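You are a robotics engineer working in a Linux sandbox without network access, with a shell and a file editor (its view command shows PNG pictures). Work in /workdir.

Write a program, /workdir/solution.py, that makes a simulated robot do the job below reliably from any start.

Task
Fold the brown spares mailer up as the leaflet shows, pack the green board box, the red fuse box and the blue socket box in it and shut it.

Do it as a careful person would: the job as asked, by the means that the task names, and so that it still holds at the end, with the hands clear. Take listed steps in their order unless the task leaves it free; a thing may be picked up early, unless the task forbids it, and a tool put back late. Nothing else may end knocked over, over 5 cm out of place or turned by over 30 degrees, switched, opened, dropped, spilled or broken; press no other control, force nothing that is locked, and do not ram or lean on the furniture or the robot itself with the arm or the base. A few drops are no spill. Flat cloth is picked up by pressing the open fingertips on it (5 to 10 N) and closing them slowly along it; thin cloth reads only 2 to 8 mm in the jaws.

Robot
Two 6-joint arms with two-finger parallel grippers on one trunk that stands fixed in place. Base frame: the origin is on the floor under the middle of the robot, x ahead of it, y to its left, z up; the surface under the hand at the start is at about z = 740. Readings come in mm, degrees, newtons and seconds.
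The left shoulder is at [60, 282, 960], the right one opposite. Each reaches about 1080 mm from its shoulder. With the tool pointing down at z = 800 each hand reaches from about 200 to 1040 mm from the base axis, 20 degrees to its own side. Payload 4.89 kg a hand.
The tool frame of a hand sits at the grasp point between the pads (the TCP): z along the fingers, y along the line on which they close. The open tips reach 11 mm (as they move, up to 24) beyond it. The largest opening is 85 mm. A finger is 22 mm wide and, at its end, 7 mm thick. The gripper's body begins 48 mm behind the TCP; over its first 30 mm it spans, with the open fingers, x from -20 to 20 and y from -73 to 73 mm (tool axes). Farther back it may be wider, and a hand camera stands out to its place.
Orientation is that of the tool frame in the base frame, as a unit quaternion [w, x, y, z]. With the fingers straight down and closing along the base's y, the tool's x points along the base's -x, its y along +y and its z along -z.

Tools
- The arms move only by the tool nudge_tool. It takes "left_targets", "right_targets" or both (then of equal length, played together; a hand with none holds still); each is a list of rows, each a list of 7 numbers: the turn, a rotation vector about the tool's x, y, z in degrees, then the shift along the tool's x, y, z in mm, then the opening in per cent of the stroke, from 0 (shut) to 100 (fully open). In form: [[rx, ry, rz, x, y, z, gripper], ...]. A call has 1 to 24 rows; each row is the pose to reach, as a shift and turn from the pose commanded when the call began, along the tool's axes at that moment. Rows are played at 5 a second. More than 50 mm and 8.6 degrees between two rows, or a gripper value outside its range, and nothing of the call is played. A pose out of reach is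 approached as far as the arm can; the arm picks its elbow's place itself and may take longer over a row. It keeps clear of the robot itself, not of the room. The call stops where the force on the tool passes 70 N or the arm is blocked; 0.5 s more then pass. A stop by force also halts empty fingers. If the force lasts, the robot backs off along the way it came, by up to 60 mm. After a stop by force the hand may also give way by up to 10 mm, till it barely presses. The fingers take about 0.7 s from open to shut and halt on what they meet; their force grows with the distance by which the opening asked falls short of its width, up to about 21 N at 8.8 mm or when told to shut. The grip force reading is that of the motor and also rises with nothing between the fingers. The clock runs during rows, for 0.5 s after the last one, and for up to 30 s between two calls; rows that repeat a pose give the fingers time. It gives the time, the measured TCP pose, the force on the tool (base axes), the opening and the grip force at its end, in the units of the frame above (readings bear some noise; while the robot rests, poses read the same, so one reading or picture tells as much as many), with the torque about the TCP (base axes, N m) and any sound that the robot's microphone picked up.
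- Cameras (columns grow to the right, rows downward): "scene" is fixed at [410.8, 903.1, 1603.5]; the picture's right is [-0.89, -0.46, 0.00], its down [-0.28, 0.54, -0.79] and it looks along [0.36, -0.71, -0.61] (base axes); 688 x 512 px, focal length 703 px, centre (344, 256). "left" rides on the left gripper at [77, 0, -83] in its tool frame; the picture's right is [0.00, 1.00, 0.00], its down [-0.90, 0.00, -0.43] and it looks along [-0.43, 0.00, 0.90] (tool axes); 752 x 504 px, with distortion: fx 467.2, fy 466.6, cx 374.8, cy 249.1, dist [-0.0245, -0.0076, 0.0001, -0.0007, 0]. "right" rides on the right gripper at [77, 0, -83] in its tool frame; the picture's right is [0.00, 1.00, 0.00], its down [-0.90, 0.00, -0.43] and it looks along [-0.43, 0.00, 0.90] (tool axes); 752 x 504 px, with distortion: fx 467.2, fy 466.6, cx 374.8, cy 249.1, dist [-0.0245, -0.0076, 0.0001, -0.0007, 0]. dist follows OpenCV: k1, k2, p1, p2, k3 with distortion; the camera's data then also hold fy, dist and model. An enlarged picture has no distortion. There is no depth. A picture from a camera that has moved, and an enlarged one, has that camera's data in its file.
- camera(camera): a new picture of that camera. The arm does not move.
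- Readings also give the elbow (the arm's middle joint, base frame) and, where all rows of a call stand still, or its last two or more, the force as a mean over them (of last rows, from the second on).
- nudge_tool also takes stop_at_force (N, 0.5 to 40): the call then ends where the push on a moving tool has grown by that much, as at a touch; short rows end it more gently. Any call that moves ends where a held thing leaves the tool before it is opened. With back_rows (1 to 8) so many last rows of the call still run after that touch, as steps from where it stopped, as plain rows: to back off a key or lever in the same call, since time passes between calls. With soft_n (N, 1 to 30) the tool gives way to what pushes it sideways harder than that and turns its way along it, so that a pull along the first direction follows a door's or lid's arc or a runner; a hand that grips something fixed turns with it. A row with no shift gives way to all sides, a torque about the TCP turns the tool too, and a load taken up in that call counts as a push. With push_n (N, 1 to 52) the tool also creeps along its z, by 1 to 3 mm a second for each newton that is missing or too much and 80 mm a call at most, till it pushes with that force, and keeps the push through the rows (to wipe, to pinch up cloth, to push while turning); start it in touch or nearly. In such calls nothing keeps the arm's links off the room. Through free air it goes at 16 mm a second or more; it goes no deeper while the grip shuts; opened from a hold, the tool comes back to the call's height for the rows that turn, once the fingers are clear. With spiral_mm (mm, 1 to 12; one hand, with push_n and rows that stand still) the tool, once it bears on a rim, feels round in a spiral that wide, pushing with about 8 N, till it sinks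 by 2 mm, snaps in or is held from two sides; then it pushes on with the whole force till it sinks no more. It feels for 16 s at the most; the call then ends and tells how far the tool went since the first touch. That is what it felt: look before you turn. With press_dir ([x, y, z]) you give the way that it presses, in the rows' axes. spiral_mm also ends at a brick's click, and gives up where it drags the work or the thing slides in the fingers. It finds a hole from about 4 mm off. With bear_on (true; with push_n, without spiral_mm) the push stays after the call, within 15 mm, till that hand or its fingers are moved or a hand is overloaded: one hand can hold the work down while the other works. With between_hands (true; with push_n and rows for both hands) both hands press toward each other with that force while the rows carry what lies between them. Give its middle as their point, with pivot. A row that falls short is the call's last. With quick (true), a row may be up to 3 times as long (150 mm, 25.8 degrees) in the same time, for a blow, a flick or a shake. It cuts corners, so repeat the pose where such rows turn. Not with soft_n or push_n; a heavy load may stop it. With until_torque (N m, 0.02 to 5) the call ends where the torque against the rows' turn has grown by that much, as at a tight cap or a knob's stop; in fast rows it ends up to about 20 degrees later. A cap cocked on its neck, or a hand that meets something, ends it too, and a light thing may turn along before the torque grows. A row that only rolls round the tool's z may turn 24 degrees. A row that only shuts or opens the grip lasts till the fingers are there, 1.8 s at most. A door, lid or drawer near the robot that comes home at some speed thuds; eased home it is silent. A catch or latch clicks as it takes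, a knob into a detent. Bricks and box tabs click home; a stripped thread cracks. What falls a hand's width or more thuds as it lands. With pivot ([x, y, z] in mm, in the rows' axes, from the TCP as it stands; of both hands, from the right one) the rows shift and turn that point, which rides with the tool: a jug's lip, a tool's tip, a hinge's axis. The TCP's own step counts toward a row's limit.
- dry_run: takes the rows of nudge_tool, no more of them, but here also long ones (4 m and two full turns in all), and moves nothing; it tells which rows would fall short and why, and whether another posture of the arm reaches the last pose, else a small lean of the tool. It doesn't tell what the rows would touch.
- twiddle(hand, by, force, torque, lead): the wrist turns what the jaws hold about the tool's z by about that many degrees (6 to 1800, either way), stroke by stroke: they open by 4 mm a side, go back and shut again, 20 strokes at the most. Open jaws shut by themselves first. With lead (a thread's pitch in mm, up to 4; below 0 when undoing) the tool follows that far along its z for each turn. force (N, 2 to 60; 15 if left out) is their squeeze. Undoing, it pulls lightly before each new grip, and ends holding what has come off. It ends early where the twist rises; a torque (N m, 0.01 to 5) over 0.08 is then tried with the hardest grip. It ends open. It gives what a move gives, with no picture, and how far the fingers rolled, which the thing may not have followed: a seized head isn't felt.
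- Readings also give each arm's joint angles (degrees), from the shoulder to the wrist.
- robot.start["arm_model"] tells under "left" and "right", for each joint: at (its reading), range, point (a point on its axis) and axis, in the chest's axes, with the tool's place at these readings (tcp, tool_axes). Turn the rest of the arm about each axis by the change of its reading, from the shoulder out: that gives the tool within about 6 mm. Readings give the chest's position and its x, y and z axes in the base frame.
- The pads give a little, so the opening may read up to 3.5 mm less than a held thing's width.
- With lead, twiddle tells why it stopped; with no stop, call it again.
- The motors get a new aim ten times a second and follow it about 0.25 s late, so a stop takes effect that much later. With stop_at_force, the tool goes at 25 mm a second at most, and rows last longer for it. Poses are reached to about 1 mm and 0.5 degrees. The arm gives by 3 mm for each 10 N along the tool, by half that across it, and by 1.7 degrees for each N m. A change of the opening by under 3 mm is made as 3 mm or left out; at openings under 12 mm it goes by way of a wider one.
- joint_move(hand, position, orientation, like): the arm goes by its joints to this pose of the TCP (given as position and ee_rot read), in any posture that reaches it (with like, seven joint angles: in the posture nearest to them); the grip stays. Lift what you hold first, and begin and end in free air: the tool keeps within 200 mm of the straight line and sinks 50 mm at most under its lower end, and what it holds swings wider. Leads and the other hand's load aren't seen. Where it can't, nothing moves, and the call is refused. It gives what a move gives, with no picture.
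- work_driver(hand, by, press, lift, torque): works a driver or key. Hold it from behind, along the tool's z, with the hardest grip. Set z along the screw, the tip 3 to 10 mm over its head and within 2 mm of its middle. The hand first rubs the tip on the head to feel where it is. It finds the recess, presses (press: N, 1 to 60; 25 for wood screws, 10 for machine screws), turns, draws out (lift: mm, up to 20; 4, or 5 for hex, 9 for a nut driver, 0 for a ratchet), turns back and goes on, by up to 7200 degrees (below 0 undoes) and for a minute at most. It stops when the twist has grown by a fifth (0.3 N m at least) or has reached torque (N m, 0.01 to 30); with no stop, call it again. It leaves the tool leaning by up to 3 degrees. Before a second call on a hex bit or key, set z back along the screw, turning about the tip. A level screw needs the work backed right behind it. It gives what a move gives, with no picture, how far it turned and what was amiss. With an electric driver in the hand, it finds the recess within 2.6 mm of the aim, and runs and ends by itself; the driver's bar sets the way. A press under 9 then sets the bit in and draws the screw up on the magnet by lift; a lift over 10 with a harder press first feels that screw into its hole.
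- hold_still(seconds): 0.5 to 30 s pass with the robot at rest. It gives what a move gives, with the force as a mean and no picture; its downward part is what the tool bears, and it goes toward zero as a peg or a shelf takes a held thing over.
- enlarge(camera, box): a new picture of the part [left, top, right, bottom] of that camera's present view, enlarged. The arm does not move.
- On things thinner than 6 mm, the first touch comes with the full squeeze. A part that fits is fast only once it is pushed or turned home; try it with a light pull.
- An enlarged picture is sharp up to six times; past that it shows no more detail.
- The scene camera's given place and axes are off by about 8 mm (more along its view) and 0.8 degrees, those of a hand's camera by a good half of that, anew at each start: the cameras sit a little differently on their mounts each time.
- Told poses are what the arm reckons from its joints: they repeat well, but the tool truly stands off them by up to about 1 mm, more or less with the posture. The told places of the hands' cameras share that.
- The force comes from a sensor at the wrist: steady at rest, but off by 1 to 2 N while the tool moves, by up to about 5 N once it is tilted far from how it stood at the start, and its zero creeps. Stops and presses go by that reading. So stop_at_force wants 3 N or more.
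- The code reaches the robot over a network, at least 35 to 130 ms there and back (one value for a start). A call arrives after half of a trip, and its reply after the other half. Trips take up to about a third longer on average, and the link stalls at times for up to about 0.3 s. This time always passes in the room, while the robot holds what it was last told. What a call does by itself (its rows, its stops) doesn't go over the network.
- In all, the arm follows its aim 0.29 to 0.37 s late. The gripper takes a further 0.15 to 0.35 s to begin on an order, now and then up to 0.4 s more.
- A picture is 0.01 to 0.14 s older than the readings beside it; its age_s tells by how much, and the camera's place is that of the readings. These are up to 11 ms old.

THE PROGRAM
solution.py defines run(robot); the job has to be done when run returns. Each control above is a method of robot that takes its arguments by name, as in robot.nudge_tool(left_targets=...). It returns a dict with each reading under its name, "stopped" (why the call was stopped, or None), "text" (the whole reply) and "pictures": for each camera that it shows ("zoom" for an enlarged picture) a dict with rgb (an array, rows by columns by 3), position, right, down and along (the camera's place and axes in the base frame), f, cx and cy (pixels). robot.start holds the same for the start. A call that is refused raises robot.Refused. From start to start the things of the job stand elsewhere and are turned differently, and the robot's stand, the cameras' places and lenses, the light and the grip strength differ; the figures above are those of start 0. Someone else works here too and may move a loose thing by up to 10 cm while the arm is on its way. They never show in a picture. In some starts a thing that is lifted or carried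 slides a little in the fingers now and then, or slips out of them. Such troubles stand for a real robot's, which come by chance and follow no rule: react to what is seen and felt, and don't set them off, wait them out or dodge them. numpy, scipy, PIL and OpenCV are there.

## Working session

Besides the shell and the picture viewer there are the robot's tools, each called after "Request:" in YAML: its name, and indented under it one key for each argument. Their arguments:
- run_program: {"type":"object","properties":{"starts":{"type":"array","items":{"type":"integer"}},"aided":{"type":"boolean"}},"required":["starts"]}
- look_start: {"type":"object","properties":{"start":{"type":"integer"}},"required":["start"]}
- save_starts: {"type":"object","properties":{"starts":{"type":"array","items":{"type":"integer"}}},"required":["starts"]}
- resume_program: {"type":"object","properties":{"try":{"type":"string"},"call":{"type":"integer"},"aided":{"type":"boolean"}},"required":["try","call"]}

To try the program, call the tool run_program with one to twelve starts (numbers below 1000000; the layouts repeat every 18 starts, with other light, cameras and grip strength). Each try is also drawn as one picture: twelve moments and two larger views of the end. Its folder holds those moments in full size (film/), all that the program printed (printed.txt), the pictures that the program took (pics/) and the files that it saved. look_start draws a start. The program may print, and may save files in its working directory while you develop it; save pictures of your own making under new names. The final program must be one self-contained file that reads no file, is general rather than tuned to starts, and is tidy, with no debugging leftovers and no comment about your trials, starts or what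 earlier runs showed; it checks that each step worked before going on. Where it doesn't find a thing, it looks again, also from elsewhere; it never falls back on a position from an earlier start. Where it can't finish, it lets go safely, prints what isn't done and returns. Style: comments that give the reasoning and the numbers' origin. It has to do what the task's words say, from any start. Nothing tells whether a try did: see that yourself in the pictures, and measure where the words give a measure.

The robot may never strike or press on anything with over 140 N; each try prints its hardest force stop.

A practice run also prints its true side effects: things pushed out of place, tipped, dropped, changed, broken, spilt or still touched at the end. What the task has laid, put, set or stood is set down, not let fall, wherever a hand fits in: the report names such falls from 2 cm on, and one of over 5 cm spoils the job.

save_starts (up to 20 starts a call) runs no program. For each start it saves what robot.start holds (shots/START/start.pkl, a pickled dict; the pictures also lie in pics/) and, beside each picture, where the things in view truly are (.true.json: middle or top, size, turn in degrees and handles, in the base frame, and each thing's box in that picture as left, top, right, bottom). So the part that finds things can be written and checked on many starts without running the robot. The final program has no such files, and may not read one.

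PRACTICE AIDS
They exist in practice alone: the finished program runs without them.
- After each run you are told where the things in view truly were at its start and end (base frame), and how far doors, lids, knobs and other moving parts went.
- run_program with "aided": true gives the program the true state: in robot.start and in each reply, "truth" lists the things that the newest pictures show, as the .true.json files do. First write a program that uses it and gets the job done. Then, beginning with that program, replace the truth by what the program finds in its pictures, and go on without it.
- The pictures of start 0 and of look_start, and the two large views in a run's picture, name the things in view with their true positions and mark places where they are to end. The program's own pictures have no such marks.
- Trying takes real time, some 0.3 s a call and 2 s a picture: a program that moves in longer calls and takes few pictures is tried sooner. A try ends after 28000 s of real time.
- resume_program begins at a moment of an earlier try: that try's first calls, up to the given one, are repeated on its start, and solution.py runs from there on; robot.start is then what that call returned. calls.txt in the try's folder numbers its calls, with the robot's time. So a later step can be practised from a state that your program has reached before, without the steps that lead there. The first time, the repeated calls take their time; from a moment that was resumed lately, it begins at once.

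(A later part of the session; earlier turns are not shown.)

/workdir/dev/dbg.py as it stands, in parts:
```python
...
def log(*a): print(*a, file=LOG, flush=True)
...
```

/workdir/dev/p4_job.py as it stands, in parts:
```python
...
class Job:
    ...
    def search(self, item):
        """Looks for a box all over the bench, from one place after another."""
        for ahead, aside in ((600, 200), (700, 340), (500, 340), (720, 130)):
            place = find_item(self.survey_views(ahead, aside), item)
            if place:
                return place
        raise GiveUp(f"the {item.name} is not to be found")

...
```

Request:
run_program:
  starts: [20,31,22,23]
  aided: true

```text
start 20: the program ran to its end; ended at 392 s after 165 calls; force stops 0; side effects: none; picture: runs/039_start20/film.png
truly, at the start (base frame, mm): brown spares mailer middle [860.0, 87.0, 741.0], turned 97.0 degrees; green board box middle [985.0, 328.0, 748.0], turned -1.0 degrees; brown spares mailer inside top [856.0, 87.0, 743.0], turned 97.0 degrees; red fuse box middle [761.0, -225.0, 748.0], turned 147.0 degrees; blue socket box middle [850.0, -287.0, 748.0], turned -143.0 degrees; brown spares mailer right lid wing middle [682.0, 172.0, 741.0], turned to 0.0 degrees (shut 90.0, open 0.0); brown spares mailer tuck flap middle [615.0, 59.0, 741.0], turned to -0.0 degrees (shut 90.0, open 0.0); brown spares mailer lid middle [694.0, 68.0, 741.0], turned to -0.0 degrees (shut 90.0, open 0.0); brown spares mailer right back ear middle [765.0, 191.0, 741.0], turned to 0.0 degrees (shut 90.0, open 0.0); brown spares mailer left lid wing middle [706.0, -36.0, 741.0], turned to 0.0 degrees (shut 90.0, open 0.0); brown spares mailer back wall middle [776.0,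 77.0, 741.0], turned to -0.0 degrees (shut 90.0, open 0.0); brown spares mailer left back ear middle [791.0, -35.0, 741.0], turned to 0.0 degrees (shut 90.0, open 0.0)
truly, at the end (base frame, mm): brown spares mailer middle [568.0, 143.0, 741.0], turned -135.0 degrees; green board box middle [985.0, 328.0, 748.0], turned -1.0 degrees; brown spares mailer inside top [570.0, 140.0, 743.0], turned -135.0 degrees; red fuse box middle [761.0, -225.0, 748.0], turned 147.0 degrees; blue socket box middle [850.0, -287.0, 748.0], turned -143.0 degrees; brown spares mailer left lid wing middle [678.0, 180.0, 855.0], turned to 0.1 degrees (shut 90.0, open 0.0); brown spares mailer tuck flap middle [603.0, 108.0, 934.0], turned to 1.4 degrees (shut 90.0, open 0.0); brown spares mailer left wall top middle [631.0, 207.0, 803.0], turned to 80.9 degrees (shut 90.0, open 0.0); brown spares mailer lid middle [605.0, 106.0, 855.0], turned to 0.5 degrees (shut 90.0, open 0.0); brown spares mailer left inner wall middle [628.0, 204.0, 774.0], turned to 98.3 degrees (shut 90.0, open 0.0); brown spares mailer left outer wall middle [633.0, 209.0, 772.0], turned to 89.6 degrees (shut 90.0, open 0.0); brown spares mailer left front ear middle [609.0, 228.0, 771.0], turned to 89.5 degrees (shut 90.0, open 0.0); brown spares mailer left back ear middle [652.0, 186.0, 770.0], turned to 89.5 degrees (shut 90.0, open 0.0); brown spares mailer front wall middle [529.0, 181.0, 772.0], turned to 89.1 degrees (shut 90.0, open 0.0); brown spares mailer back wall middle [606.0, 105.0, 772.0], turned to 90.7 degrees (shut 90.0, open 0.0); brown spares mailer right inner wall middle [433.0, 7.0, 743.0], turned to -0.0 degrees (shut 90.0, open 0.0)
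truly, parts that move: brown spares mailer right lid wing turns from 90 (shut) to 0 (open) degrees: 0 at the start, 0 to 0.1 on the way, 0.1 at the end; brown spares mailer tuck flap turns from 90 (shut) to 0 (open) degrees: -0 at the start, -0 to 2.8 on the way, 1.4 at the end; brown spares mailer lid turns from 90 (shut) to 0 (open) degrees: -0 at the start, -0 to 14.4 on the way, 0.5 at the end; brown spares mailer right back ear turns from 90 (shut) to 0 (open) degrees: 0 at the start, -1.1 to 142.9 on the way, 83.5 at the end; brown spares mailer left lid wing turns from 90 (shut) to 0 (open) degrees: 0 at the start, 0 to 0.1 on the way, 0.1 at the end; brown spares mailer back wall turns from 90 (shut) to 0 (open) degrees: -0 at the start, -0.4 to 90.7 on the way, 90.7 at the end; brown spares mailer left back ear turns from 90 (shut) to 0 (open) degrees: 0 at the start, -5.2 to 142.3 on the way, 89.5 at the end; brown spares mailer right outer wall turns from 90 (shut) to 0 (open) degrees: -0 at the start, -0 to 1 on the way, 0.8 at the end
Stopped: a pose is out of reach.  Not done: locking the side walls, packing the boxes, turning the wings in, shutting the lid

start 31: the program ran to its end; ended at 462 s after 195 calls; force stops 0; side effects: none; picture: runs/039_start31/film.png
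truly, at the start (base frame, mm): brown spares mailer middle [822.0, 150.0, 741.0], turned 69.0 degrees; green board box middle [1046.0, 227.0, 748.0], turned -34.0 degrees; brown spares mailer inside top [818.0, 152.0, 743.0], turned 69.0 degrees; red fuse box middle [726.0, -243.0, 748.0], turned -25.0 degrees; blue socket box middle [707.0, -130.0, 748.0], turned -26.0 degrees; brown spares mailer tuck flap middle [592.0, 240.0, 741.0], turned to -0.0 degrees (shut 90.0, open 0.0); brown spares mailer lid middle [666.0, 211.0, 741.0], turned to -0.0 degrees (shut 90.0, open 0.0); brown spares mailer right lid wing middle [704.0, 308.0, 741.0], turned to 0.0 degrees (shut 90.0, open 0.0); brown spares mailer left lid wing middle [628.0, 114.0, 741.0], turned to 0.0 degrees (shut 90.0, open 0.0); brown spares mailer left inner wall middle [753.0, -28.0, 741.0], turned to 0.0 degrees (shut 90.0, open 0.0); brown spares mailer back wall middle [743.0, 181.0, 741.0], turned to -0.0 degrees (shut 90.0, open 0.0); brown spares mailer right back ear middle [786.0, 286.0, 741.0], turned to 0.0 degrees (shut 90.0, open 0.0); brown spares mailer left wall top middle [765.0, 3.0, 741.0], turned to 0.0 degrees (shut 90.0, open 0.0); brown spares mailer left back ear middle [703.0, 74.0, 741.0], turned to 0.0 degrees (shut 90.0, open 0.0); brown spares mailer left outer wall middle [777.0, 35.0, 741.0], turned to -0.0 degrees (shut 90.0, open 0.0); brown spares mailer left front ear middle [858.0, 14.0, 741.0], turned to -0.0 degrees (shut 90.0, open 0.0)
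truly, at the end (base frame, mm): brown spares mailer middle [565.0, 141.0, 741.0], turned -135.0 degrees; green board box middle [892.0, 315.0, 748.0], turned -34.0 degrees; brown spares mailer inside top [567.0, 138.0, 743.0], turned -135.0 degrees; red fuse box middle [726.0, -243.0, 748.0], turned -25.0 degrees; blue socket box middle [638.0, -278.0, 748.0], turned -27.0 degrees; brown spares mailer left lid wing middle [680.0, 173.0, 855.0], turned to 0.1 degrees (shut 90.0, open 0.0); brown spares mailer left wall top middle [629.0, 204.0, 803.0], turned to 81.2 degrees (shut 90.0, open 0.0); brown spares mailer tuck flap middle [607.0, 98.0, 934.0], turned to 1.3 degrees (shut 90.0, open 0.0); brown spares mailer lid middle [606.0, 99.0, 855.0], turned to 0.3 degrees (shut 90.0, open 0.0); brown spares mailer left inner wall middle [626.0, 202.0, 774.0], turned to 98.0 degrees (shut 90.0, open 0.0); brown spares mailer left outer wall middle [631.0, 207.0, 772.0], turned to 89.6 degrees (shut 90.0, open 0.0); brown spares mailer left front ear middle [607.0, 227.0, 772.0], turned to 89.5 degrees (shut 90.0, open 0.0); brown spares mailer left back ear middle [651.0, 182.0, 772.0], turned to 89.5 degrees (shut 90.0, open 0.0); brown spares mailer front wall middle [526.0, 180.0, 772.0], turned to 87.7 degrees (shut 90.0, open 0.0); brown spares mailer back wall middle [603.0, 102.0, 772.0], turned to 87.5 degrees (shut 90.0, open 0.0); brown spares mailer right inner wall middle [429.0, 7.0, 743.0], turned to -0.0 degrees (shut 90.0, open 0.0)
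truly, parts that move: brown spares mailer tuck flap turns from 90 (shut) to 0 (open) degrees: -0 at the start, -0 to 2.6 on the way, 1.3 at the end; brown spares mailer lid turns from 90 (shut) to 0 (open) degrees: -0 at the start, -0 to 14.4 on the way, 0.3 at the end; brown spares mailer right lid wing turns from 90 (shut) to 0 (open) degrees: 0 at the start, 0 to 0.1 on the way, 0.1 at the end; brown spares mailer left lid wing turns from 90 (shut) to 0 (open) degrees: 0 at the start, 0 to 0.1 on the way, 0.1 at the end; brown spares mailer left inner wall turns from 90 (shut) to 0 (open) degrees: 0 at the start, 0 to 107.9 on the way, 98 at the end; brown spares mailer back wall turns from 90 (shut) to 0 (open) degrees: -0 at the start, -0.5 to 87.5 on the way, 87.5 at the end; brown spares mailer right back ear turns from 90 (shut) to 0 (open) degrees: 0 at the start, -1.2 to 144.2 on the way, 83.1 at the end; brown spares mailer left wall top turns from 90 (shut) to 0 (open) degrees: 0 at the start, -0.5 to 95.3 on the way, 81.2 at the end
Stopped: a pose is out of reach.  Not done: locking the side walls, packing the boxes, turning the wings in, shutting the lid

start 22: the program ran to its end; ended at 617 s after 264 calls; force stops 0; side effects: none; picture: runs/039_start22/film.png
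truly, at the start (base frame, mm): brown spares mailer middle [728.0, -108.0, 741.0], turned -91.0 degrees; green board box middle [811.0, 345.0, 748.0], turned -120.0 degrees; brown spares mailer inside top [732.0, -108.0, 743.0], turned -91.0 degrees; red fuse box middle [915.0, -387.0, 748.0], turned 154.0 degrees; blue socket box middle [957.0, -276.0, 748.0], turned -110.0 degrees; brown spares mailer right front ear middle [643.0, -220.0, 741.0], turned to -0.0 degrees (shut 90.0, open 0.0); brown spares mailer right inner wall middle [725.0, -299.0, 741.0], turned to 0.0 degrees (shut 90.0, open 0.0); brown spares mailer right wall top middle [726.0, -266.0, 741.0], turned to 0.0 degrees (shut 90.0, open 0.0); brown spares mailer right outer wall middle [726.0, -232.0, 741.0], turned to -0.0 degrees (shut 90.0, open 0.0); brown spares mailer left inner wall middle [731.0, 83.0, 741.0], turned to 0.0 degrees (shut 90.0, open 0.0); brown spares mailer front wall middle [644.0, -107.0, 741.0], turned to -0.0 degrees (shut 90.0, open 0.0); brown spares mailer left wall top middle [730.0, 50.0, 741.0], turned to 0.0 degrees (shut 90.0, open 0.0); brown spares mailer right back ear middle [809.0, -223.0, 741.0], turned to 0.0 degrees (shut 90.0, open 0.0); brown spares mailer left front ear middle [646.0, 7.0, 741.0], turned to -0.0 degrees (shut 90.0, open 0.0); brown spares mailer left outer wall middle [730.0, 16.0, 741.0], turned to -0.0 degrees (shut 90.0, open 0.0); brown spares mailer left back ear middle [813.0, 4.0, 741.0], turned to 0.0 degrees (shut 90.0, open 0.0)
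truly, at the end (base frame, mm): brown spares mailer right wall top middle [706.0, -94.0, 803.0], turned to 80.9 degrees (shut 90.0, open 0.0); brown spares mailer left wall top middle [703.0, 86.0, 803.0], turned to 80.6 degrees (shut 90.0, open 0.0); brown spares mailer right lid wing middle [706.0, -83.0, 779.0], turned to 95.8 degrees (shut 90.0, open 0.0); brown spares mailer right outer wall middle [706.0, -97.0, 772.0], turned to 89.6 degrees (shut 90.0, open 0.0); brown spares mailer right inner wall middle [706.0, -90.0, 774.0], turned to 98.3 degrees (shut 90.0, open 0.0); brown spares mailer left lid wing middle [704.0, 75.0, 779.0], turned to 97.8 degrees (shut 90.0, open 0.0); brown spares mailer left outer wall middle [703.0, 90.0, 772.0], turned to 89.6 degrees (shut 90.0, open 0.0); brown spares mailer left inner wall middle [703.0, 83.0, 774.0], turned to 98.7 degrees (shut 90.0, open 0.0); brown spares mailer lid middle [705.0, -4.0, 801.0], turned to 89.9 degrees (shut 90.0, open 0.0); brown spares mailer tuck flap middle [653.0, -5.0, 773.0], turned to 89.7 degrees (shut 90.0, open 0.0); brown spares mailer front wall middle [650.0, -5.0, 772.0], turned to 89.1 degrees (shut 90.0, open 0.0); brown spares mailer back wall middle [758.0, -3.0, 772.0], turned to 91.2 degrees (shut 90.0, open 0.0)
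truly, parts that move: brown spares mailer right front ear turns from 90 (shut) to 0 (open) degrees: -0 at the start, -0 to 152.2 on the way, 89.5 at the end; brown spares mailer right inner wall turns from 90 (shut) to 0 (open) degrees: 0 at the start, 0 to 108.7 on the way, 98.3 at the end; brown spares mailer right wall top turns from 90 (shut) to 0 (open) degrees: 0 at the start, -0.8 to 98.1 on the way, 80.9 at the end; brown spares mailer right outer wall turns from 90 (shut) to 0 (open) degrees: -0 at the start, -0 to 90 on the way, 89.6 at the end; brown spares mailer left inner wall turns from 90 (shut) to 0 (open) degrees: 0 at the start, 0 to 109.5 on the way, 98.7 at the end; brown spares mailer front wall turns from 90 (shut) to 0 (open) degrees: -0 at the start, -0.2 to 133.5 on the way, 89.1 at the end; brown spares mailer left wall top turns from 90 (shut) to 0 (open) degrees: 0 at the start, 0 to 97.2 on the way, 80.6 at the end; brown spares mailer right back ear turns from 90 (shut) to 0 (open) degrees: 0 at the start, -5.3 to 141.5 on the way, 89.5 at the end
The mailer is folded, packed and shut.

start 23: the program ran to its end; ended at 663 s after 284 calls; force stops 0; side effects: none; picture: runs/039_start23/film.png
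truly, at the start (base frame, mm): brown spares mailer middle [721.0, 104.0, 741.0], turned -122.0 degrees; green board box middle [937.0, 351.0, 748.0], turned -3.0 degrees; brown spares mailer inside top [725.0, 101.0, 743.0], turned -122.0 degrees; red fuse box middle [764.0, -249.0, 748.0], turned -36.0 degrees; blue socket box middle [1020.0, -225.0, 748.0], turned 158.0 degrees; brown spares mailer right inner wall middle [619.0, -58.0, 741.0], turned to 0.0 degrees (shut 90.0, open 0.0); brown spares mailer front wall middle [650.0, 149.0, 741.0], turned to 0.0 degrees (shut 90.0, open 0.0); brown spares mailer right wall top middle [637.0, -30.0, 741.0], turned to 0.0 degrees (shut 90.0, open 0.0); brown spares mailer left front ear middle [712.0, 244.0, 741.0], turned to -0.0 degrees (shut 90.0, open 0.0); brown spares mailer right front ear middle [590.0, 52.0, 741.0], turned to -0.0 degrees (shut 90.0, open 0.0); brown spares mailer right outer wall middle [655.0, -1.0, 741.0], turned to -0.0 degrees (shut 90.0, open 0.0); brown spares mailer right back ear middle [731.0, -37.0, 741.0], turned to 0.0 degrees (shut 90.0, open 0.0); brown spares mailer left outer wall middle [787.0, 208.0, 741.0], turned to -0.0 degrees (shut 90.0, open 0.0); brown spares mailer left wall top middle [805.0, 237.0, 741.0], turned to 0.0 degrees (shut 90.0, open 0.0); brown spares mailer right lid wing middle [807.0, -74.0, 741.0], turned to 0.0 degrees (shut 90.0, open 0.0); brown spares mailer left inner wall middle [823.0, 265.0, 741.0], turned to 0.0 degrees (shut 90.0, open 0.0)
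truly, at the end (base frame, mm): brown spares mailer right wall top middle [660.0, -86.0, 803.0], turned to 81.1 degrees (shut 90.0, open 0.0); brown spares mailer left wall top middle [661.0, 95.0, 803.0], turned to 81.2 degrees (shut 90.0, open 0.0); brown spares mailer right lid wing middle [661.0, -75.0, 779.0], turned to 96.5 degrees (shut 90.0, open 0.0); brown spares mailer left lid wing middle [661.0, 84.0, 779.0], turned to 97.1 degrees (shut 90.0, open 0.0); brown spares mailer right outer wall middle [660.0, -89.0, 772.0], turned to 89.6 degrees (shut 90.0, open 0.0); brown spares mailer left outer wall middle [661.0, 98.0, 772.0], turned to 89.6 degrees (shut 90.0, open 0.0); brown spares mailer right inner wall middle [660.0, -82.0, 774.0], turned to 98.1 degrees (shut 90.0, open 0.0); brown spares mailer left inner wall middle [661.0, 91.0, 774.0], turned to 98.1 degrees (shut 90.0, open 0.0); brown spares mailer lid middle [661.0, 5.0, 801.0], turned to 90.2 degrees (shut 90.0, open 0.0); brown spares mailer tuck flap middle [609.0, 5.0, 773.0], turned to 89.4 degrees (shut 90.0, open 0.0); brown spares mailer front wall middle [606.0, 5.0, 772.0], turned to 89.1 degrees (shut 90.0, open 0.0); brown spares mailer back wall middle [714.0, 4.0, 772.0], turned to 91.2 degrees (shut 90.0, open 0.0)
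truly, parts that move: brown spares mailer right inner wall turns from 90 (shut) to 0 (open) degrees: 0 at the start, 0 to 109.1 on the way, 98.1 at the end; brown spares mailer front wall turns from 90 (shut) to 0 (open) degrees: 0 at the start, -0.3 to 132.9 on the way, 89.1 at the end; brown spares mailer right wall top turns from 90 (shut) to 0 (open) degrees: 0 at the start, -0.9 to 98.2 on the way, 81.1 at the end; brown spares mailer left front ear turns from 90 (shut) to 0 (open) degrees: -0 at the start, -0 to 151.4 on the way, 89.5 at the end; brown spares mailer right front ear turns from 90 (shut) to 0 (open) degrees: -0 at the start, -0 to 152.8 on the way, 89.5 at the end; brown spares mailer right outer wall turns from 90 (shut) to 0 (open) degrees: -0 at the start, -0 to 90.1 on the way, 89.6 at the end; brown spares mailer right back ear turns from 90 (shut) to 0 (open) degrees: 0 at the start, -5.2 to 140.6 on the way, 89.5 at the end; brown spares mailer left outer wall turns from 90 (shut) to 0 (open) degrees: -0 at the start, -0 to 90.3 on the way, 89.6 at the end
The mailer is folded, packed and shut.
```

```bash
cd /workdir; cat > dev/sum.py <<'E'
"""one-paragraph summary of the N newest runs"""
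import sys,glob,re
for d in sorted(glob.glob('/workdir/runs/*'),key=lambda d:[int(x) for x in re.findall(r'\d+',d)])[-int(sys.argv[1]):]:
    L=open(d+'/log.txt').read().split('\n'); o=[]; A={}; clicks=0; step=''; fits=[]
    for i,l in enumerate(L):
        A.update(re.findall(r'\b([lr]?[a-z]{2})=(-?\d+)',l.split('|')[-1]) if not l.startswith('SEE') else [])
        if l.startswith('====='): step=l.split()[1]
        if l.startswith('SEE'):
            f=float(l.split()[2]); m=re.search(r'err \[ *(\S+) +(\S+?) *\] (\S+)',l)
            if f<0.88 or m and (max(abs(float(m[1])),abs(float(m[2])))>4 or abs(float(m[3]))>1.5): o.append('[%s %s]'%(step[:7],re.sub(r' at \S+ \S+ \S+| mounts.*|\|.*','',l)[4:].strip()))
        if 'hold_ears' in l and 'hold_ears' not in L[i+1]: o.append('held b%s f%s'%(A.get('bw'),A.get('fw')))
        if 'click_in' in l:
            clicks+=1
            if 'click,' in l or 'click_in' not in L[i+1]: o.append('click@%d'%((clicks+1)//3)); clicks=0
        if l.startswith('FLAP'):
            w=l.split()
            if w[-2]!='None' and abs(float(w[-3])-float(w[-2]))>5 and w[-1]=='True': o.append('['+l+']')
        if 'STOP' in l and 'set_down' not in l and 'drag_blank' not in l: o.append('[%s %s]'%(l.split()[1].split(':')[0]+'@'+l.split()[0],re.sub(r'stopped in row \d+ ','',l.split('STOP ')[1])[:42]))
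        if l.startswith('FAILED') or 'out of reach' in l: o.append('['+l[-110:]+']')
        if l.startswith('ITEM') and ' None ' in l[:32] and "True)" in l and step!='pack': o.append('[miss %s %s]'%(step[:7],l.split()[1]))
    cnt=lambda k:sum(k in l for l in L)
    print(d.split('/')[-1],'drags',sum('drag_blank' in l and 'drag_blank' not in n for l,n in zip(L,L[1:]))//2,'setdowns',sum('set_down' in l and 'STOP' in l for l in L),'letgo',cnt('let_go'),*o,L[-2])
E
python3 dev/sum.py 4
```

```text
039_start20 drags 4 setdowns 0 letgo 2 [place_b fit 0.86 err [-1.5  1.1] 0.3] [place_b fit 0.14 err [-81.9  26.5] -40.6] [place_b fit 0.85 err [0.4 1.2] 0.2] [place_b fit 0.78 err [1.1 1.1] 0.3] held b88 f87 [roll_side@151 (left hand): the held thing left the tool;] click@1 click@0 [hed as far as the arm can: row 5 (row 5: the arm would meet the robot's body; short by 6.0 mm and 0.0 degrees)] [FAILED lock_sides Blocked('a pose is out of reach')] END 165
039_start22 drags 2 setdowns 3 letgo 0 [survey fit 0.98 err [ 5.1 -0.9] -0.1] [place_b fit 0.83 err [-0.9  0.4] -0.4] [place_b fit 0.82 err [-0.7  0.5] -0.4] [miss place_b red] [miss place_b red] held b88 f85 click@1 click@1 [pinch_tuck@236 (left hand): the held thing left the tool;] [shut_lid@259 (left hand): the held thing left the tool;] END 264
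039_start23 drags 3 setdowns 4 letgo 0 [survey fit 0.99 err [ 2.  -6.3] 0.4] [place_b fit 0.84 err [-0.  -0.6] 0.4] [place_b fit 0.81 err [-0.4 -0.6] 0.0] [place_b fit 0.83 err [-0.7  0. ] -0.0] held b88 f82 click@1 click@1 [shut_lid@279 (left hand): the held thing left the tool;] END 284
039_start31 drags 5 setdowns 2 letgo 2 [survey fit 0.99 err [0.3 8. ] -0.0] [place_b fit 0.82 err [0.  1.8] 0.5] [place_b fit 0.12 err [-40.1  67.1] -111.2] [place_b fit 0.79 err [ 0.7 -1.4] -0.2] [place_b fit 0.77 err [ 0.3 -1.1] 0.2] held b84 f86 click@1 [hed as far as the arm can: row 5 (row 5: the arm would meet the robot's body; short by 6.0 mm and 0.0 degrees)] [FAILED lock_sides Blocked('a pose is out of reach')] END 195
```

```bash
cd /workdir; for r in 20 31; do sed -n '/===== place_blank/,/===== raise/p' runs/039_start$r/log.txt | grep -E "SEE|STOP" | cut -c1-100; done; grep -E "out of reach" runs/039_start20/log.txt | cut -c1-330; ls runs/039_start20/pics | grep png | head -30 | tr '\n' ' '; ls runs/039_start20/film
```

```text
 14 drag_blank:763 |l -1 56 3 F0 0 1 w85 | M -1 1 2 y0.3 t0| STOP stopped in row 9 (left hand): the 
SEE fit 0.86 at 861 89 96.7 err [-1.5  1.1] 0.3  |  t0.1
 20 drag_blank:769 |l 28 233 3 F0 1 3 w86 | M 49 157 1 y22.3 t0| STOP stopped in row 4 (left hand): 
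 22 drag_blank:769 |l 19 254 3 F0 0 3 w86|r -446 395 290 F0 0 0 w85 | M 82 198 1 y56.3 t0| STOP stop
 24 drag_blank:771 |l 0 56 82 F0 0 0 w85 | M -73 18 2 y-50.2 t0| STOP stopped in row 3 (left hand): 
SEE fit 0.14 at 544 154 -144.4 err [-81.9  26.5] -40.6  |  t0.1
SEE fit 0.97 at 626 181 -184.6 err [0.1 0.9] -0.4  |  t1.2
 31 drag_blank:763 |l 0 56 3 F1 0 2 w85 | M 0 1 1 y-0.4 t0| STOP stopped in row 9 (left hand): the f
SEE fit 0.89 at 626 181 -184.7 err [0.1 0.9] -0.3  |  t0.1
 36 drag_blank:769 |l 9 105 3 F-1 1 3 w86 | M 27 50 1 y20.6 t0| STOP stopped in row 5 (left hand): t
 38 drag_blank:771 |l 0 55 72 F0 -1 0 w85 | M -22 6 2 y-18.2 t0| STOP stopped in row 3 (left hand): 
SEE fit 0.98 at 582 153 -153.3 err [0.1 0.8] 0.3  |  t0.1
 45 drag_blank:763 |l 0 56 3 F0 0 1 w85 | M 0 1 2 y0.3 t0| STOP stopped in row 9 (left hand): the fo
SEE fit 0.85 at 582 153 -153.2 err [0.4 1.2] 0.2  |  t0.1
 50 drag_blank:771 |l 0 56 74 F0 0 -1 w85 | M -7 2 2 y-6.2 t0| STOP stopped in row 3 (left hand): th
SEE fit 0.98 at 568 145 -141.3 err [0.8 0.7] 0.3  |  t0.1
 57 drag_blank:763 |l 0 57 3 F0 0 1 w85 | M 1 1 1 y0.3 t0| STOP stopped in row 9 (left hand): the fo
SEE fit 0.78 at 568 146 -141.3 err [1.1 1.1] 0.3  |  t0.1
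 62 drag_blank:771 |l 0 55 73 F0 0 0 w85 | M -4 0 2 y-2.2 t0| STOP stopped in row 3 (left hand): the
SEE fit 0.98 at 565 143 -136.8 err [-0.   0.3] -0.2  |  t0.1
 25 drag_blank:763 |l 0 56 2 F0 1 1 w85 | M 0 1 1 y0.5 t0| STOP stopped in row 9 (left hand): the fo
SEE fit 0.82 at 824 149 68.5 err [0.  1.8] 0.5  |  t0.1
 30 drag_blank:769 |l -139 162 2 F0 1 1 w86 | M -115 92 1 y5.5 t0| STOP stopped in row 5 (left hand)
 33 drag_blank:769 |l -120 180 2 F-1 0 2 w86|r -622 81 290 F0 0 0 w85 | M -49 149 1 y61.5 t0| STOP s
SEE fit 0.12 at 562 132 -89.8 err [-40.1  67.1] -111.2  |  t0.1
SEE fit 0.99 at 631 171 158.6 err [ 1.9 -0.4] 0.4  |  t1.2
 42 drag_blank:763 |l 0 56 2 F0 0 1 w85 | M 2 -0 2 y0.4 t0| STOP stopped in row 9 (left hand): the f
SEE fit 0.91 at 630 170 158.5 err [ 1.9 -0.9] 0.5  |  t0.1
SEE fit 0.98 at 589 148 -161.3 err [ 0.7 -1. ] 0.3  |  t0.1
 54 drag_blank:763 |l 0 56 3 F1 1 1 w85 | M 1 -1 1 y0.3 t0| STOP stopped in row 9 (left hand): the f
SEE fit 0.89 at 590 149 -161.2 err [ 1.5 -0.6] 0.2  |  t0.1
SEE fit 0.98 at 572 142 -143.8 err [ 0.2 -1.4] -0.2  |  t0.1
 66 drag_blank:763 |l 0 57 2 F0 0 1 w85 | M 0 -1 1 y-0.2 t0| STOP stopped in row 9 (left hand): the 
SEE fit 0.79 at 572 142 -143.8 err [ 0.7 -1.4] -0.2  |  t0.1
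SEE fit 0.98 at 566 144 -138.3 err [-0.1 -1.4] 0.3  |  t0.1
 77 drag_blank:763 |l -1 55 2 F0 1 1 w85 | M -0 -1 2 y0.3 t0| STOP stopped in row 9 (left hand): the
SEE fit 0.77 at 566 144 -138.2 err [ 0.3 -1.1] 0.2  |  t0.1
SEE fit 0.98 at 562 141 -136.3 err [-0.  -0.6] 0.3  |  t0.1
104 set_down:1078 |l -360 107 10 F-1 0 1 w45 | M -0 -1 2 y0.3 t0| G(-358 101 8 y-77 t0)  STOP stoppe
161 roll_side:966 |l -91 -8 18 F-1 -2 16 w9|r 252 -47 5 F0 0 2 w0 | M -0 3 2 y-0.2 t0| right hand out of reach, approached as far as the arm can: row 5 (row 5: the arm would meet the robot's body; short by 6.0 mm and 0.0 degrees)
FAILED lock_sides Blocked('a pose is out of reach')
000_left.png 000_right.png 000_scene.png 002_left.png 003_right.png 006_left.png 007_right.png 009_left.png 010_right.png 018_right.png 036_left.png 037_right.png 042_right.png 055_left.png 056_right.png 061_right.png 071_left.png 072_right.png 077_right.png 085_left.png 086_right.png 089_left.png 090_right.png 118_left.png 119_right.png 131_left.png 132_right.png 149_left.png 150_right.png 167_left.png 00_0s.png
01_22s.png
02_42s.png
03_70s.png
04_93s.png
05_111s.png
06_147s.png
07_184s.png
08_234s.png
09_293s.png
10_344s.png
11_392s.png
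```

```bash
cd /workdir; wc -l dev/p*.py; cat dev/mk.sh; ls runs | tail -20
```

```text
  163 dev/p1_base.py
  312 dev/p2_vision.py
  123 dev/p3_hands.py
  721 dev/p4_job.py
   22 dev/p5_run.py
 1341 total
#!/bin/bash
# mk.sh [final] ; env: FROM="RUN step" UNTIL=step OMIT="a b" EXTRA=file
cd /workdir/dev; cat p1_base.py p2_vision.py p3_hands.py p4_job.py p5_run.py > /workdir/solution.py
if [ "$1" != final ]; then
python3 - >> /workdir/solution.py <<P
import os,glob,base64,sys,re
f=os.environ.get('FROM','').split(); r=None
if f:
    d=glob.glob('/workdir/runs/%s*'%f[0])[0]; r=(f[1],base64.b64encode(open(d+'/state_%s.pkl'%f[1],'rb').read()).decode())
    print(os.path.basename(d),[l.strip() for l in open(d+'/log.txt') if l.startswith('===== '+f[1])],file=sys.stderr)
print('RESUME=%r; UNTIL=%r; OMIT=%r'%(r,os.environ.get('UNTIL'),os.environ.get('OMIT','').split()))
P
[ -n "$EXTRA" ] && cat $EXTRA >> /workdir/solution.py
cat dbg.py >> /workdir/solution.py
fi
python3 -m py_compile /workdir/solution.py
029_start18
030_start0
031_start0
032_start0
033_start0
034_start1
034_start17
034_start2
034_start7
035_start13
035_start2
035_start3
035_start7
036_start3
037_start3
038_start2
039_start20
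039_start22
039_start23
039_start31
```

```bash
cd /workdir; cat dev/p1_base.py dev/p3_hands.py dev/p5_run.py
```

```text
"""Fold the spares mailer, pack three boxes in it and shut it.

Flat card cannot be pinched off a bench, so the blank is slid to the bench's
front edge, where a finger gets under its panels.  One hand holds while the
other folds.  Card springs back to a good half of the angle it was held at, so
whatever must stand by itself is overfolded and held for some seconds.

Lengths are in mm, angles in degrees.  The mailer's frame has its origin on the
bench under the middle of the floor panel, X to the right along the long walls,
Y toward the lid and Z up.  A side is +1 (right) or -1 (left); each hand works
on its own side, so most moves are written once and mirrored.
"""
import math
import re
from collections import namedtuple
from contextlib import suppress
from functools import partial

import cv2
import numpy as np
from scipy.optimize import least_squares
from scipy.spatial.transform import Rotation

BENCH_Z = 740.0                      # from the robot's description
SIDES = (-1, 1)
HAND = {-1: "left", 1: "right"}
DOWN, FRONT = (0, 0, -1), (0, -1, 0)
OPEN = 85.0                          # the jaws' stroke


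class GiveUp(Exception):
    """A step failed and cannot be mended."""


# ------------------------------------------------------------------ geometry

def sind(a):
    return math.sin(math.radians(a))


def cosd(a):
    return math.cos(math.radians(a))


def wrap(a, period=360):
    return (a + period / 2) % period - period / 2


def unit(v):
    v = np.asarray(v, float)
    return v / np.linalg.norm(v, axis=-1, keepdims=True)


def turn(axis, angle):
    return cv2.Rodrigues(unit(axis) * math.radians(angle))[0]


def lean(side, angle):
    """Direction of fingers whose wrist leans out to that side."""
    return np.array([-side * sind(angle), 0, -cosd(angle)])


def tip_reach(width):
    """How far the tips stand beyond the TCP: 24 mm shut, 11 mm open, on a 57 mm link."""
    return math.sqrt(57 ** 2 - (width / 2 - 6) ** 2) - 32.7


Pose = namedtuple("Pose", "tcp axes width")


class Frame:
    """A place and heading on the bench."""

    def __init__(self, x, y, yaw):
        self.x, self.y, self.yaw = float(x), float(y), float(yaw)
        self.origin = np.array([x, y, BENCH_Z], float)
        self.axes = turn((0, 0, 1), yaw)

    def world(self, points):
        return np.asarray(points, float) @ self.axes.T + self.origin

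    def local(self, points):
        return (np.asarray(points, float) - self.origin) @ self.axes

    def moved(self, dx, dy, dyaw=0):
        return Frame(*self.world((dx, dy, 0))[:2], self.yaw + dyaw)

    def pose(self, tip, along, camera=FRONT, width=0):
        """Hand pose from the point between the fingertips, the fingers'
        direction and the side on which the hand's camera stands out."""
        z = unit(along)
        x = unit(np.asarray(camera, float) - z * (z @ camera))
        axes = self.axes @ np.column_stack([x, np.cross(z, x), z])
        return Pose(self.world(tip) - axes[:, 2] * tip_reach(width), axes, width)


# --------------------------------------------------------------- the mailer
# The die-cut's outline and creases, measured in pictures of the flat blank.

CARD = 3.0                           # thickness; creases hinge in its middle
WALL_Y, SIDE_X, EAR_X, WING_X = 54.0, 93.0, 90.0, 82.0
WALL_TOP, LID_LENGTH = 62.5, 104.7
BALANCE_Y = 56.0                     # centre of the flat blank's area

Panel = namedtuple("Panel", "parent crease axis outline")


def rectangle(x0, x1, y0, y1):
    return [(x0, y0), (x1, y0), (x1, y1), (x0, y1)]


def die_cut():
    """The panels by name, each after the one it hangs on."""
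    tuck = [(78.5, 219.7), (78.5, 256), (75.8, 266), (68.5, 273.3), (58.5, 276)]
    ear = [(90, 57.5), (138, 57), (140.5, 60), (140.5, 98), (115, 112), (90, 113)]
    wing = [(82, 117.5), (97, 121), (110, 130), (122, 143), (135, 164), (135, 195), (82, 213)]
    panels = {
        "floor": Panel(None, None, None, rectangle(-93, 93, -54, 54)),
        "front": Panel("floor", (0, -54), (-1, 0, 0), rectangle(-90.5, 90.5, -115, -54)),
        "back": Panel("floor", (0, 54), (1, 0, 0), rectangle(-90.5, 90.5, 54, 115)),
        "lid": Panel("back", (0, 115), (1, 0, 0), rectangle(-82.5, 82.5, 115, 219.7)),
        "tuck": Panel("lid", (0, 219.7), (1, 0, 0), tuck + [(-x, y) for x, y in tuck[::-1]]),
    }
    for side in SIDES:
        for name, parent, outline in (
                ("front ear", "front", [(x, -y) for x, y in ear]),
                ("back ear", "back", ear),
                ("outer", "floor", rectangle(93, 154.3, -55, 55)),
                ("top", ("outer", side), rectangle(154.3, 161.1, -54, 54)),
                ("inner", ("top", side), [(161.1, -52.5), (221, -49), (221, 49), (161.1, 52.5)]),
                ("wing", "lid", wing)):
            panels[name, side] = Panel(parent, (side * outline[0][0], 0), (0, -side, 0),
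                                       [(side * x, y) for x, y in outline])
    return panels


PANELS = die_cut()


def folded(frame, angles):
    """Each panel's (axes, origin) in the base frame with the creases at these angles."""
    places = {}
    for name, panel in PANELS.items():
        if panel.parent is None:
            places[name] = frame.axes, frame.world((0, 0, CARD / 2))
            continue
        axes, origin = places[panel.parent]
        crease = np.array([*panel.crease, 0])
        bend = turn(panel.axis, angles.get(name, 0))
        places[name] = axes @ bend, origin + axes @ (crease - bend @ crease)
    return places


# Colours are told by differences of the logs of red, green and blue, which shade leaves
# alone: the weights, the value that the colour gives, and a test that rules others out.
Colour = namedtuple("Colour", "weights contrast foreign limit")
BROWN = Colour((1, 0, -1), 0.41, (1, 0, -1), 0.75)

Item = namedtuple("Item", "name size colour")
GREEN = Item("green board box", (75, 46, 16), Colour((-1, 1, 0), 0.8, (0, -1, 1), -0.05))
RED = Item("red fuse box", (50, 34, 16), Colour((1, -1.5, 0.5), 1.0, (0, 1, -1), 0.4))
BLUE = Item("blue socket box", (55, 36, 16), Colour((-1, 0, 1), 0.9, (0, 1, -1), 0.0))
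ITEMS = (GREEN, RED, BLUE)


# -------------------------------------------------------------------- moving

class Blocked(Exception):
    """A move met something that it should not have."""


def between(a, b, part):
    swing = Rotation.from_matrix(a.axes.T @ b.axes).as_rotvec()
    return Pose(a.tcp + (b.tcp - a.tcp) * part, a.axes @ cv2.Rodrigues(swing * part)[0], b.width)


def apart(a, b):
    """Distance and angle between two poses."""
    return np.linalg.norm(b.tcp - a.tcp), math.degrees(Rotation.from_matrix(a.axes.T @ b.axes).magnitude())


def jaws(pose, width):
    """The same wrist pose with another opening."""
    return pose._replace(width=width)


def backed(pose, distance):
    return pose._replace(tcp=pose.tcp - pose.axes[:, 2] * distance)


def raised(pose, height):
    return pose._replace(tcp=pose.tcp + (0, 0, height))


class Hands:
    """Moves the arms through absolute poses.  The robot wants each row relative to the
    pose last commanded, which in contact is not the one measured, so that is tracked."""

    def __init__(self, robot):
        self.robot = robot
        self.reply = robot.start
        self.aims = {side: self.pose(side) for side in SIDES}
        self.mounts = {side: np.zeros(6) for side in SIDES}
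        self.heard = ""

    def pose(self, side):
        name = HAND[side]
        w, x, y, z = self.reply[name + "_ee_rot"]
        return Pose(np.array(self.reply[name + "_position"], float),
                    Rotation.from_quat([x, y, z, w]).as_matrix(),
                    min(max(self.reply[name + "_grip_width"], 0), OPEN))

    def force(self, side):
        return np.array(self.reply[HAND[side] + "_wrist_force"], float)

    def rows(self, side, poses):
        aim = self.aims[side]
        return [[*Rotation.from_matrix(aim.axes.T @ pose.axes).as_rotvec(degrees=True).tolist(),
                 *((pose.tcp - aim.tcp) @ aim.axes).tolist(), float(100 * pose.width / OPEN)]
                for pose in poses]

    def divided(self, paths, step):
        """The paths cut into rows of at most step mm and 8 degrees, in time with each other."""
        tracks = {side: [self.aims[side]] for side in paths}
        for i in range(max(map(len, paths.values()))):
            legs = {side: (tracks[side][-1], path[min(i, len(path) - 1)]) for side, path in paths.items()}
            gaps = np.array([apart(*leg) for leg in legs.values()])
            count = max(1, math.ceil((gaps / (step, 8)).max() - 1e-6))
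            for side, leg in legs.items():
                tracks[side] += [between(*leg, (k + 1) / count) for k in range(count)]
        return {side: track[1:] for side, track in tracks.items()}

    def move(self, paths, step=40, touch=None, laden=False):
        """Plays a list of poses for each side given.  With touch (N) it ends at a
        contact and returns whether there was one; else a contact raises Blocked."""
        tracks = self.divided(paths, step)
        options = {"stop_at_force": touch} if touch else {}
        while any(tracks.values()):
            played = {side: track[:24] for side, track in tracks.items()}
            self.reply = self.robot.nudge_tool(
                **{HAND[side] + "_targets": self.rows(side, poses) for side, poses in played.items()}, **options)
            self.heard += " ".join(re.findall(r"heard:.*", self.reply["text"]))
            if "out of reach" in self.reply["text"]:
                raise Blocked("a pose is out of reach")
            if not self.reply["stopped"]:
                self.aims.update({side: poses[-1] for side, poses in played.items()})
                tracks = {side: track[24:] for side, track in tracks.items()}
                continue
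            # A stop makes both hands aim at where they are, so one that pressed lets up.
            intended, self.aims = self.aims, {s: jaws(self.pose(s), self.aims[s].width) for s in SIDES}
            lost = "left the tool" in self.reply["stopped"]
            if touch and not lost:
                return True
            if laden or not lost:
                raise Blocked(self.reply["stopped"])
            # Card that slides off a finger counts as a lost hold: carry on from the next row.
            lags = sum(np.array([np.dot(apart(self.aims[side], pose), (1, 2)) for pose in poses])
                       for side, poses in played.items())
            rest = min(int(np.argmin(lags)) + 1, len(lags) - 1)
            tracks = self.divided({s: tracks[s][rest:] if s in tracks else [intended[s]] for s in SIDES}, 40)
        return False

    def reaches(self, side, poses):
        reply = self.robot.dry_run(**{HAND[side] + "_targets": self.rows(side, poses)})
        return "every row is in reach" in reply["text"]

    def wait(self, seconds):
        self.reply = self.robot.hold_still(seconds=seconds)

    def view(self, side):
        """A picture from that hand, which hangs in free air, where its aim can be checked."""
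        pose = self.pose(side)
        if np.any(np.array(apart(pose, self.aims[side])) > (1.5, 0.7)):
            self.aims[side] = jaws(pose, self.aims[side].width)
        picture = self.robot.camera(camera=HAND[side])["pictures"][HAND[side]]
        return View(picture, pose, self.mounts[side])

    def let_go(self):
        """Opens the fingers a little and draws them back, whatever they were doing."""
        self.aims = {side: jaws(self.pose(side), self.aims[side].width) for side in SIDES}
        for side in SIDES:
            pose = self.pose(side)
            loose = jaws(pose, min(pose.width + 16, OPEN))
            if pose.tcp[2] < BENCH_Z + 240:
                with suppress(Blocked):
                    self.move({side: [loose] * 4 + [backed(loose, 80), raised(backed(loose, 80), 60)]}, step=15)


def run(robot):
    job = Job(robot)
    steps = [("finding the mailer", job.survey),
             ("making room", job.clear_bench),
             ("sliding it to the bench's edge", job.place_blank),
             ("raising front and back wall", job.raise_walls),
             ("turning the ears in", job.turn_ears_in),
             ("locking the side walls", job.lock_sides),
             ("packing the boxes", job.pack),
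             ("turning the wings in", job.turn_wings_in),
             ("shutting the lid", job.shut)]
    for i, (_, step) in enumerate(steps):
        try:
            step()
        except (GiveUp, Blocked, robot.Refused) as trouble:
            with suppress(robot.Refused):
                job.hands.let_go()
            print(f"Stopped: {trouble}.  Not done:", ", ".join(name for name, _ in steps[i:]))
            return
    print("The mailer is folded, packed and shut.")
```

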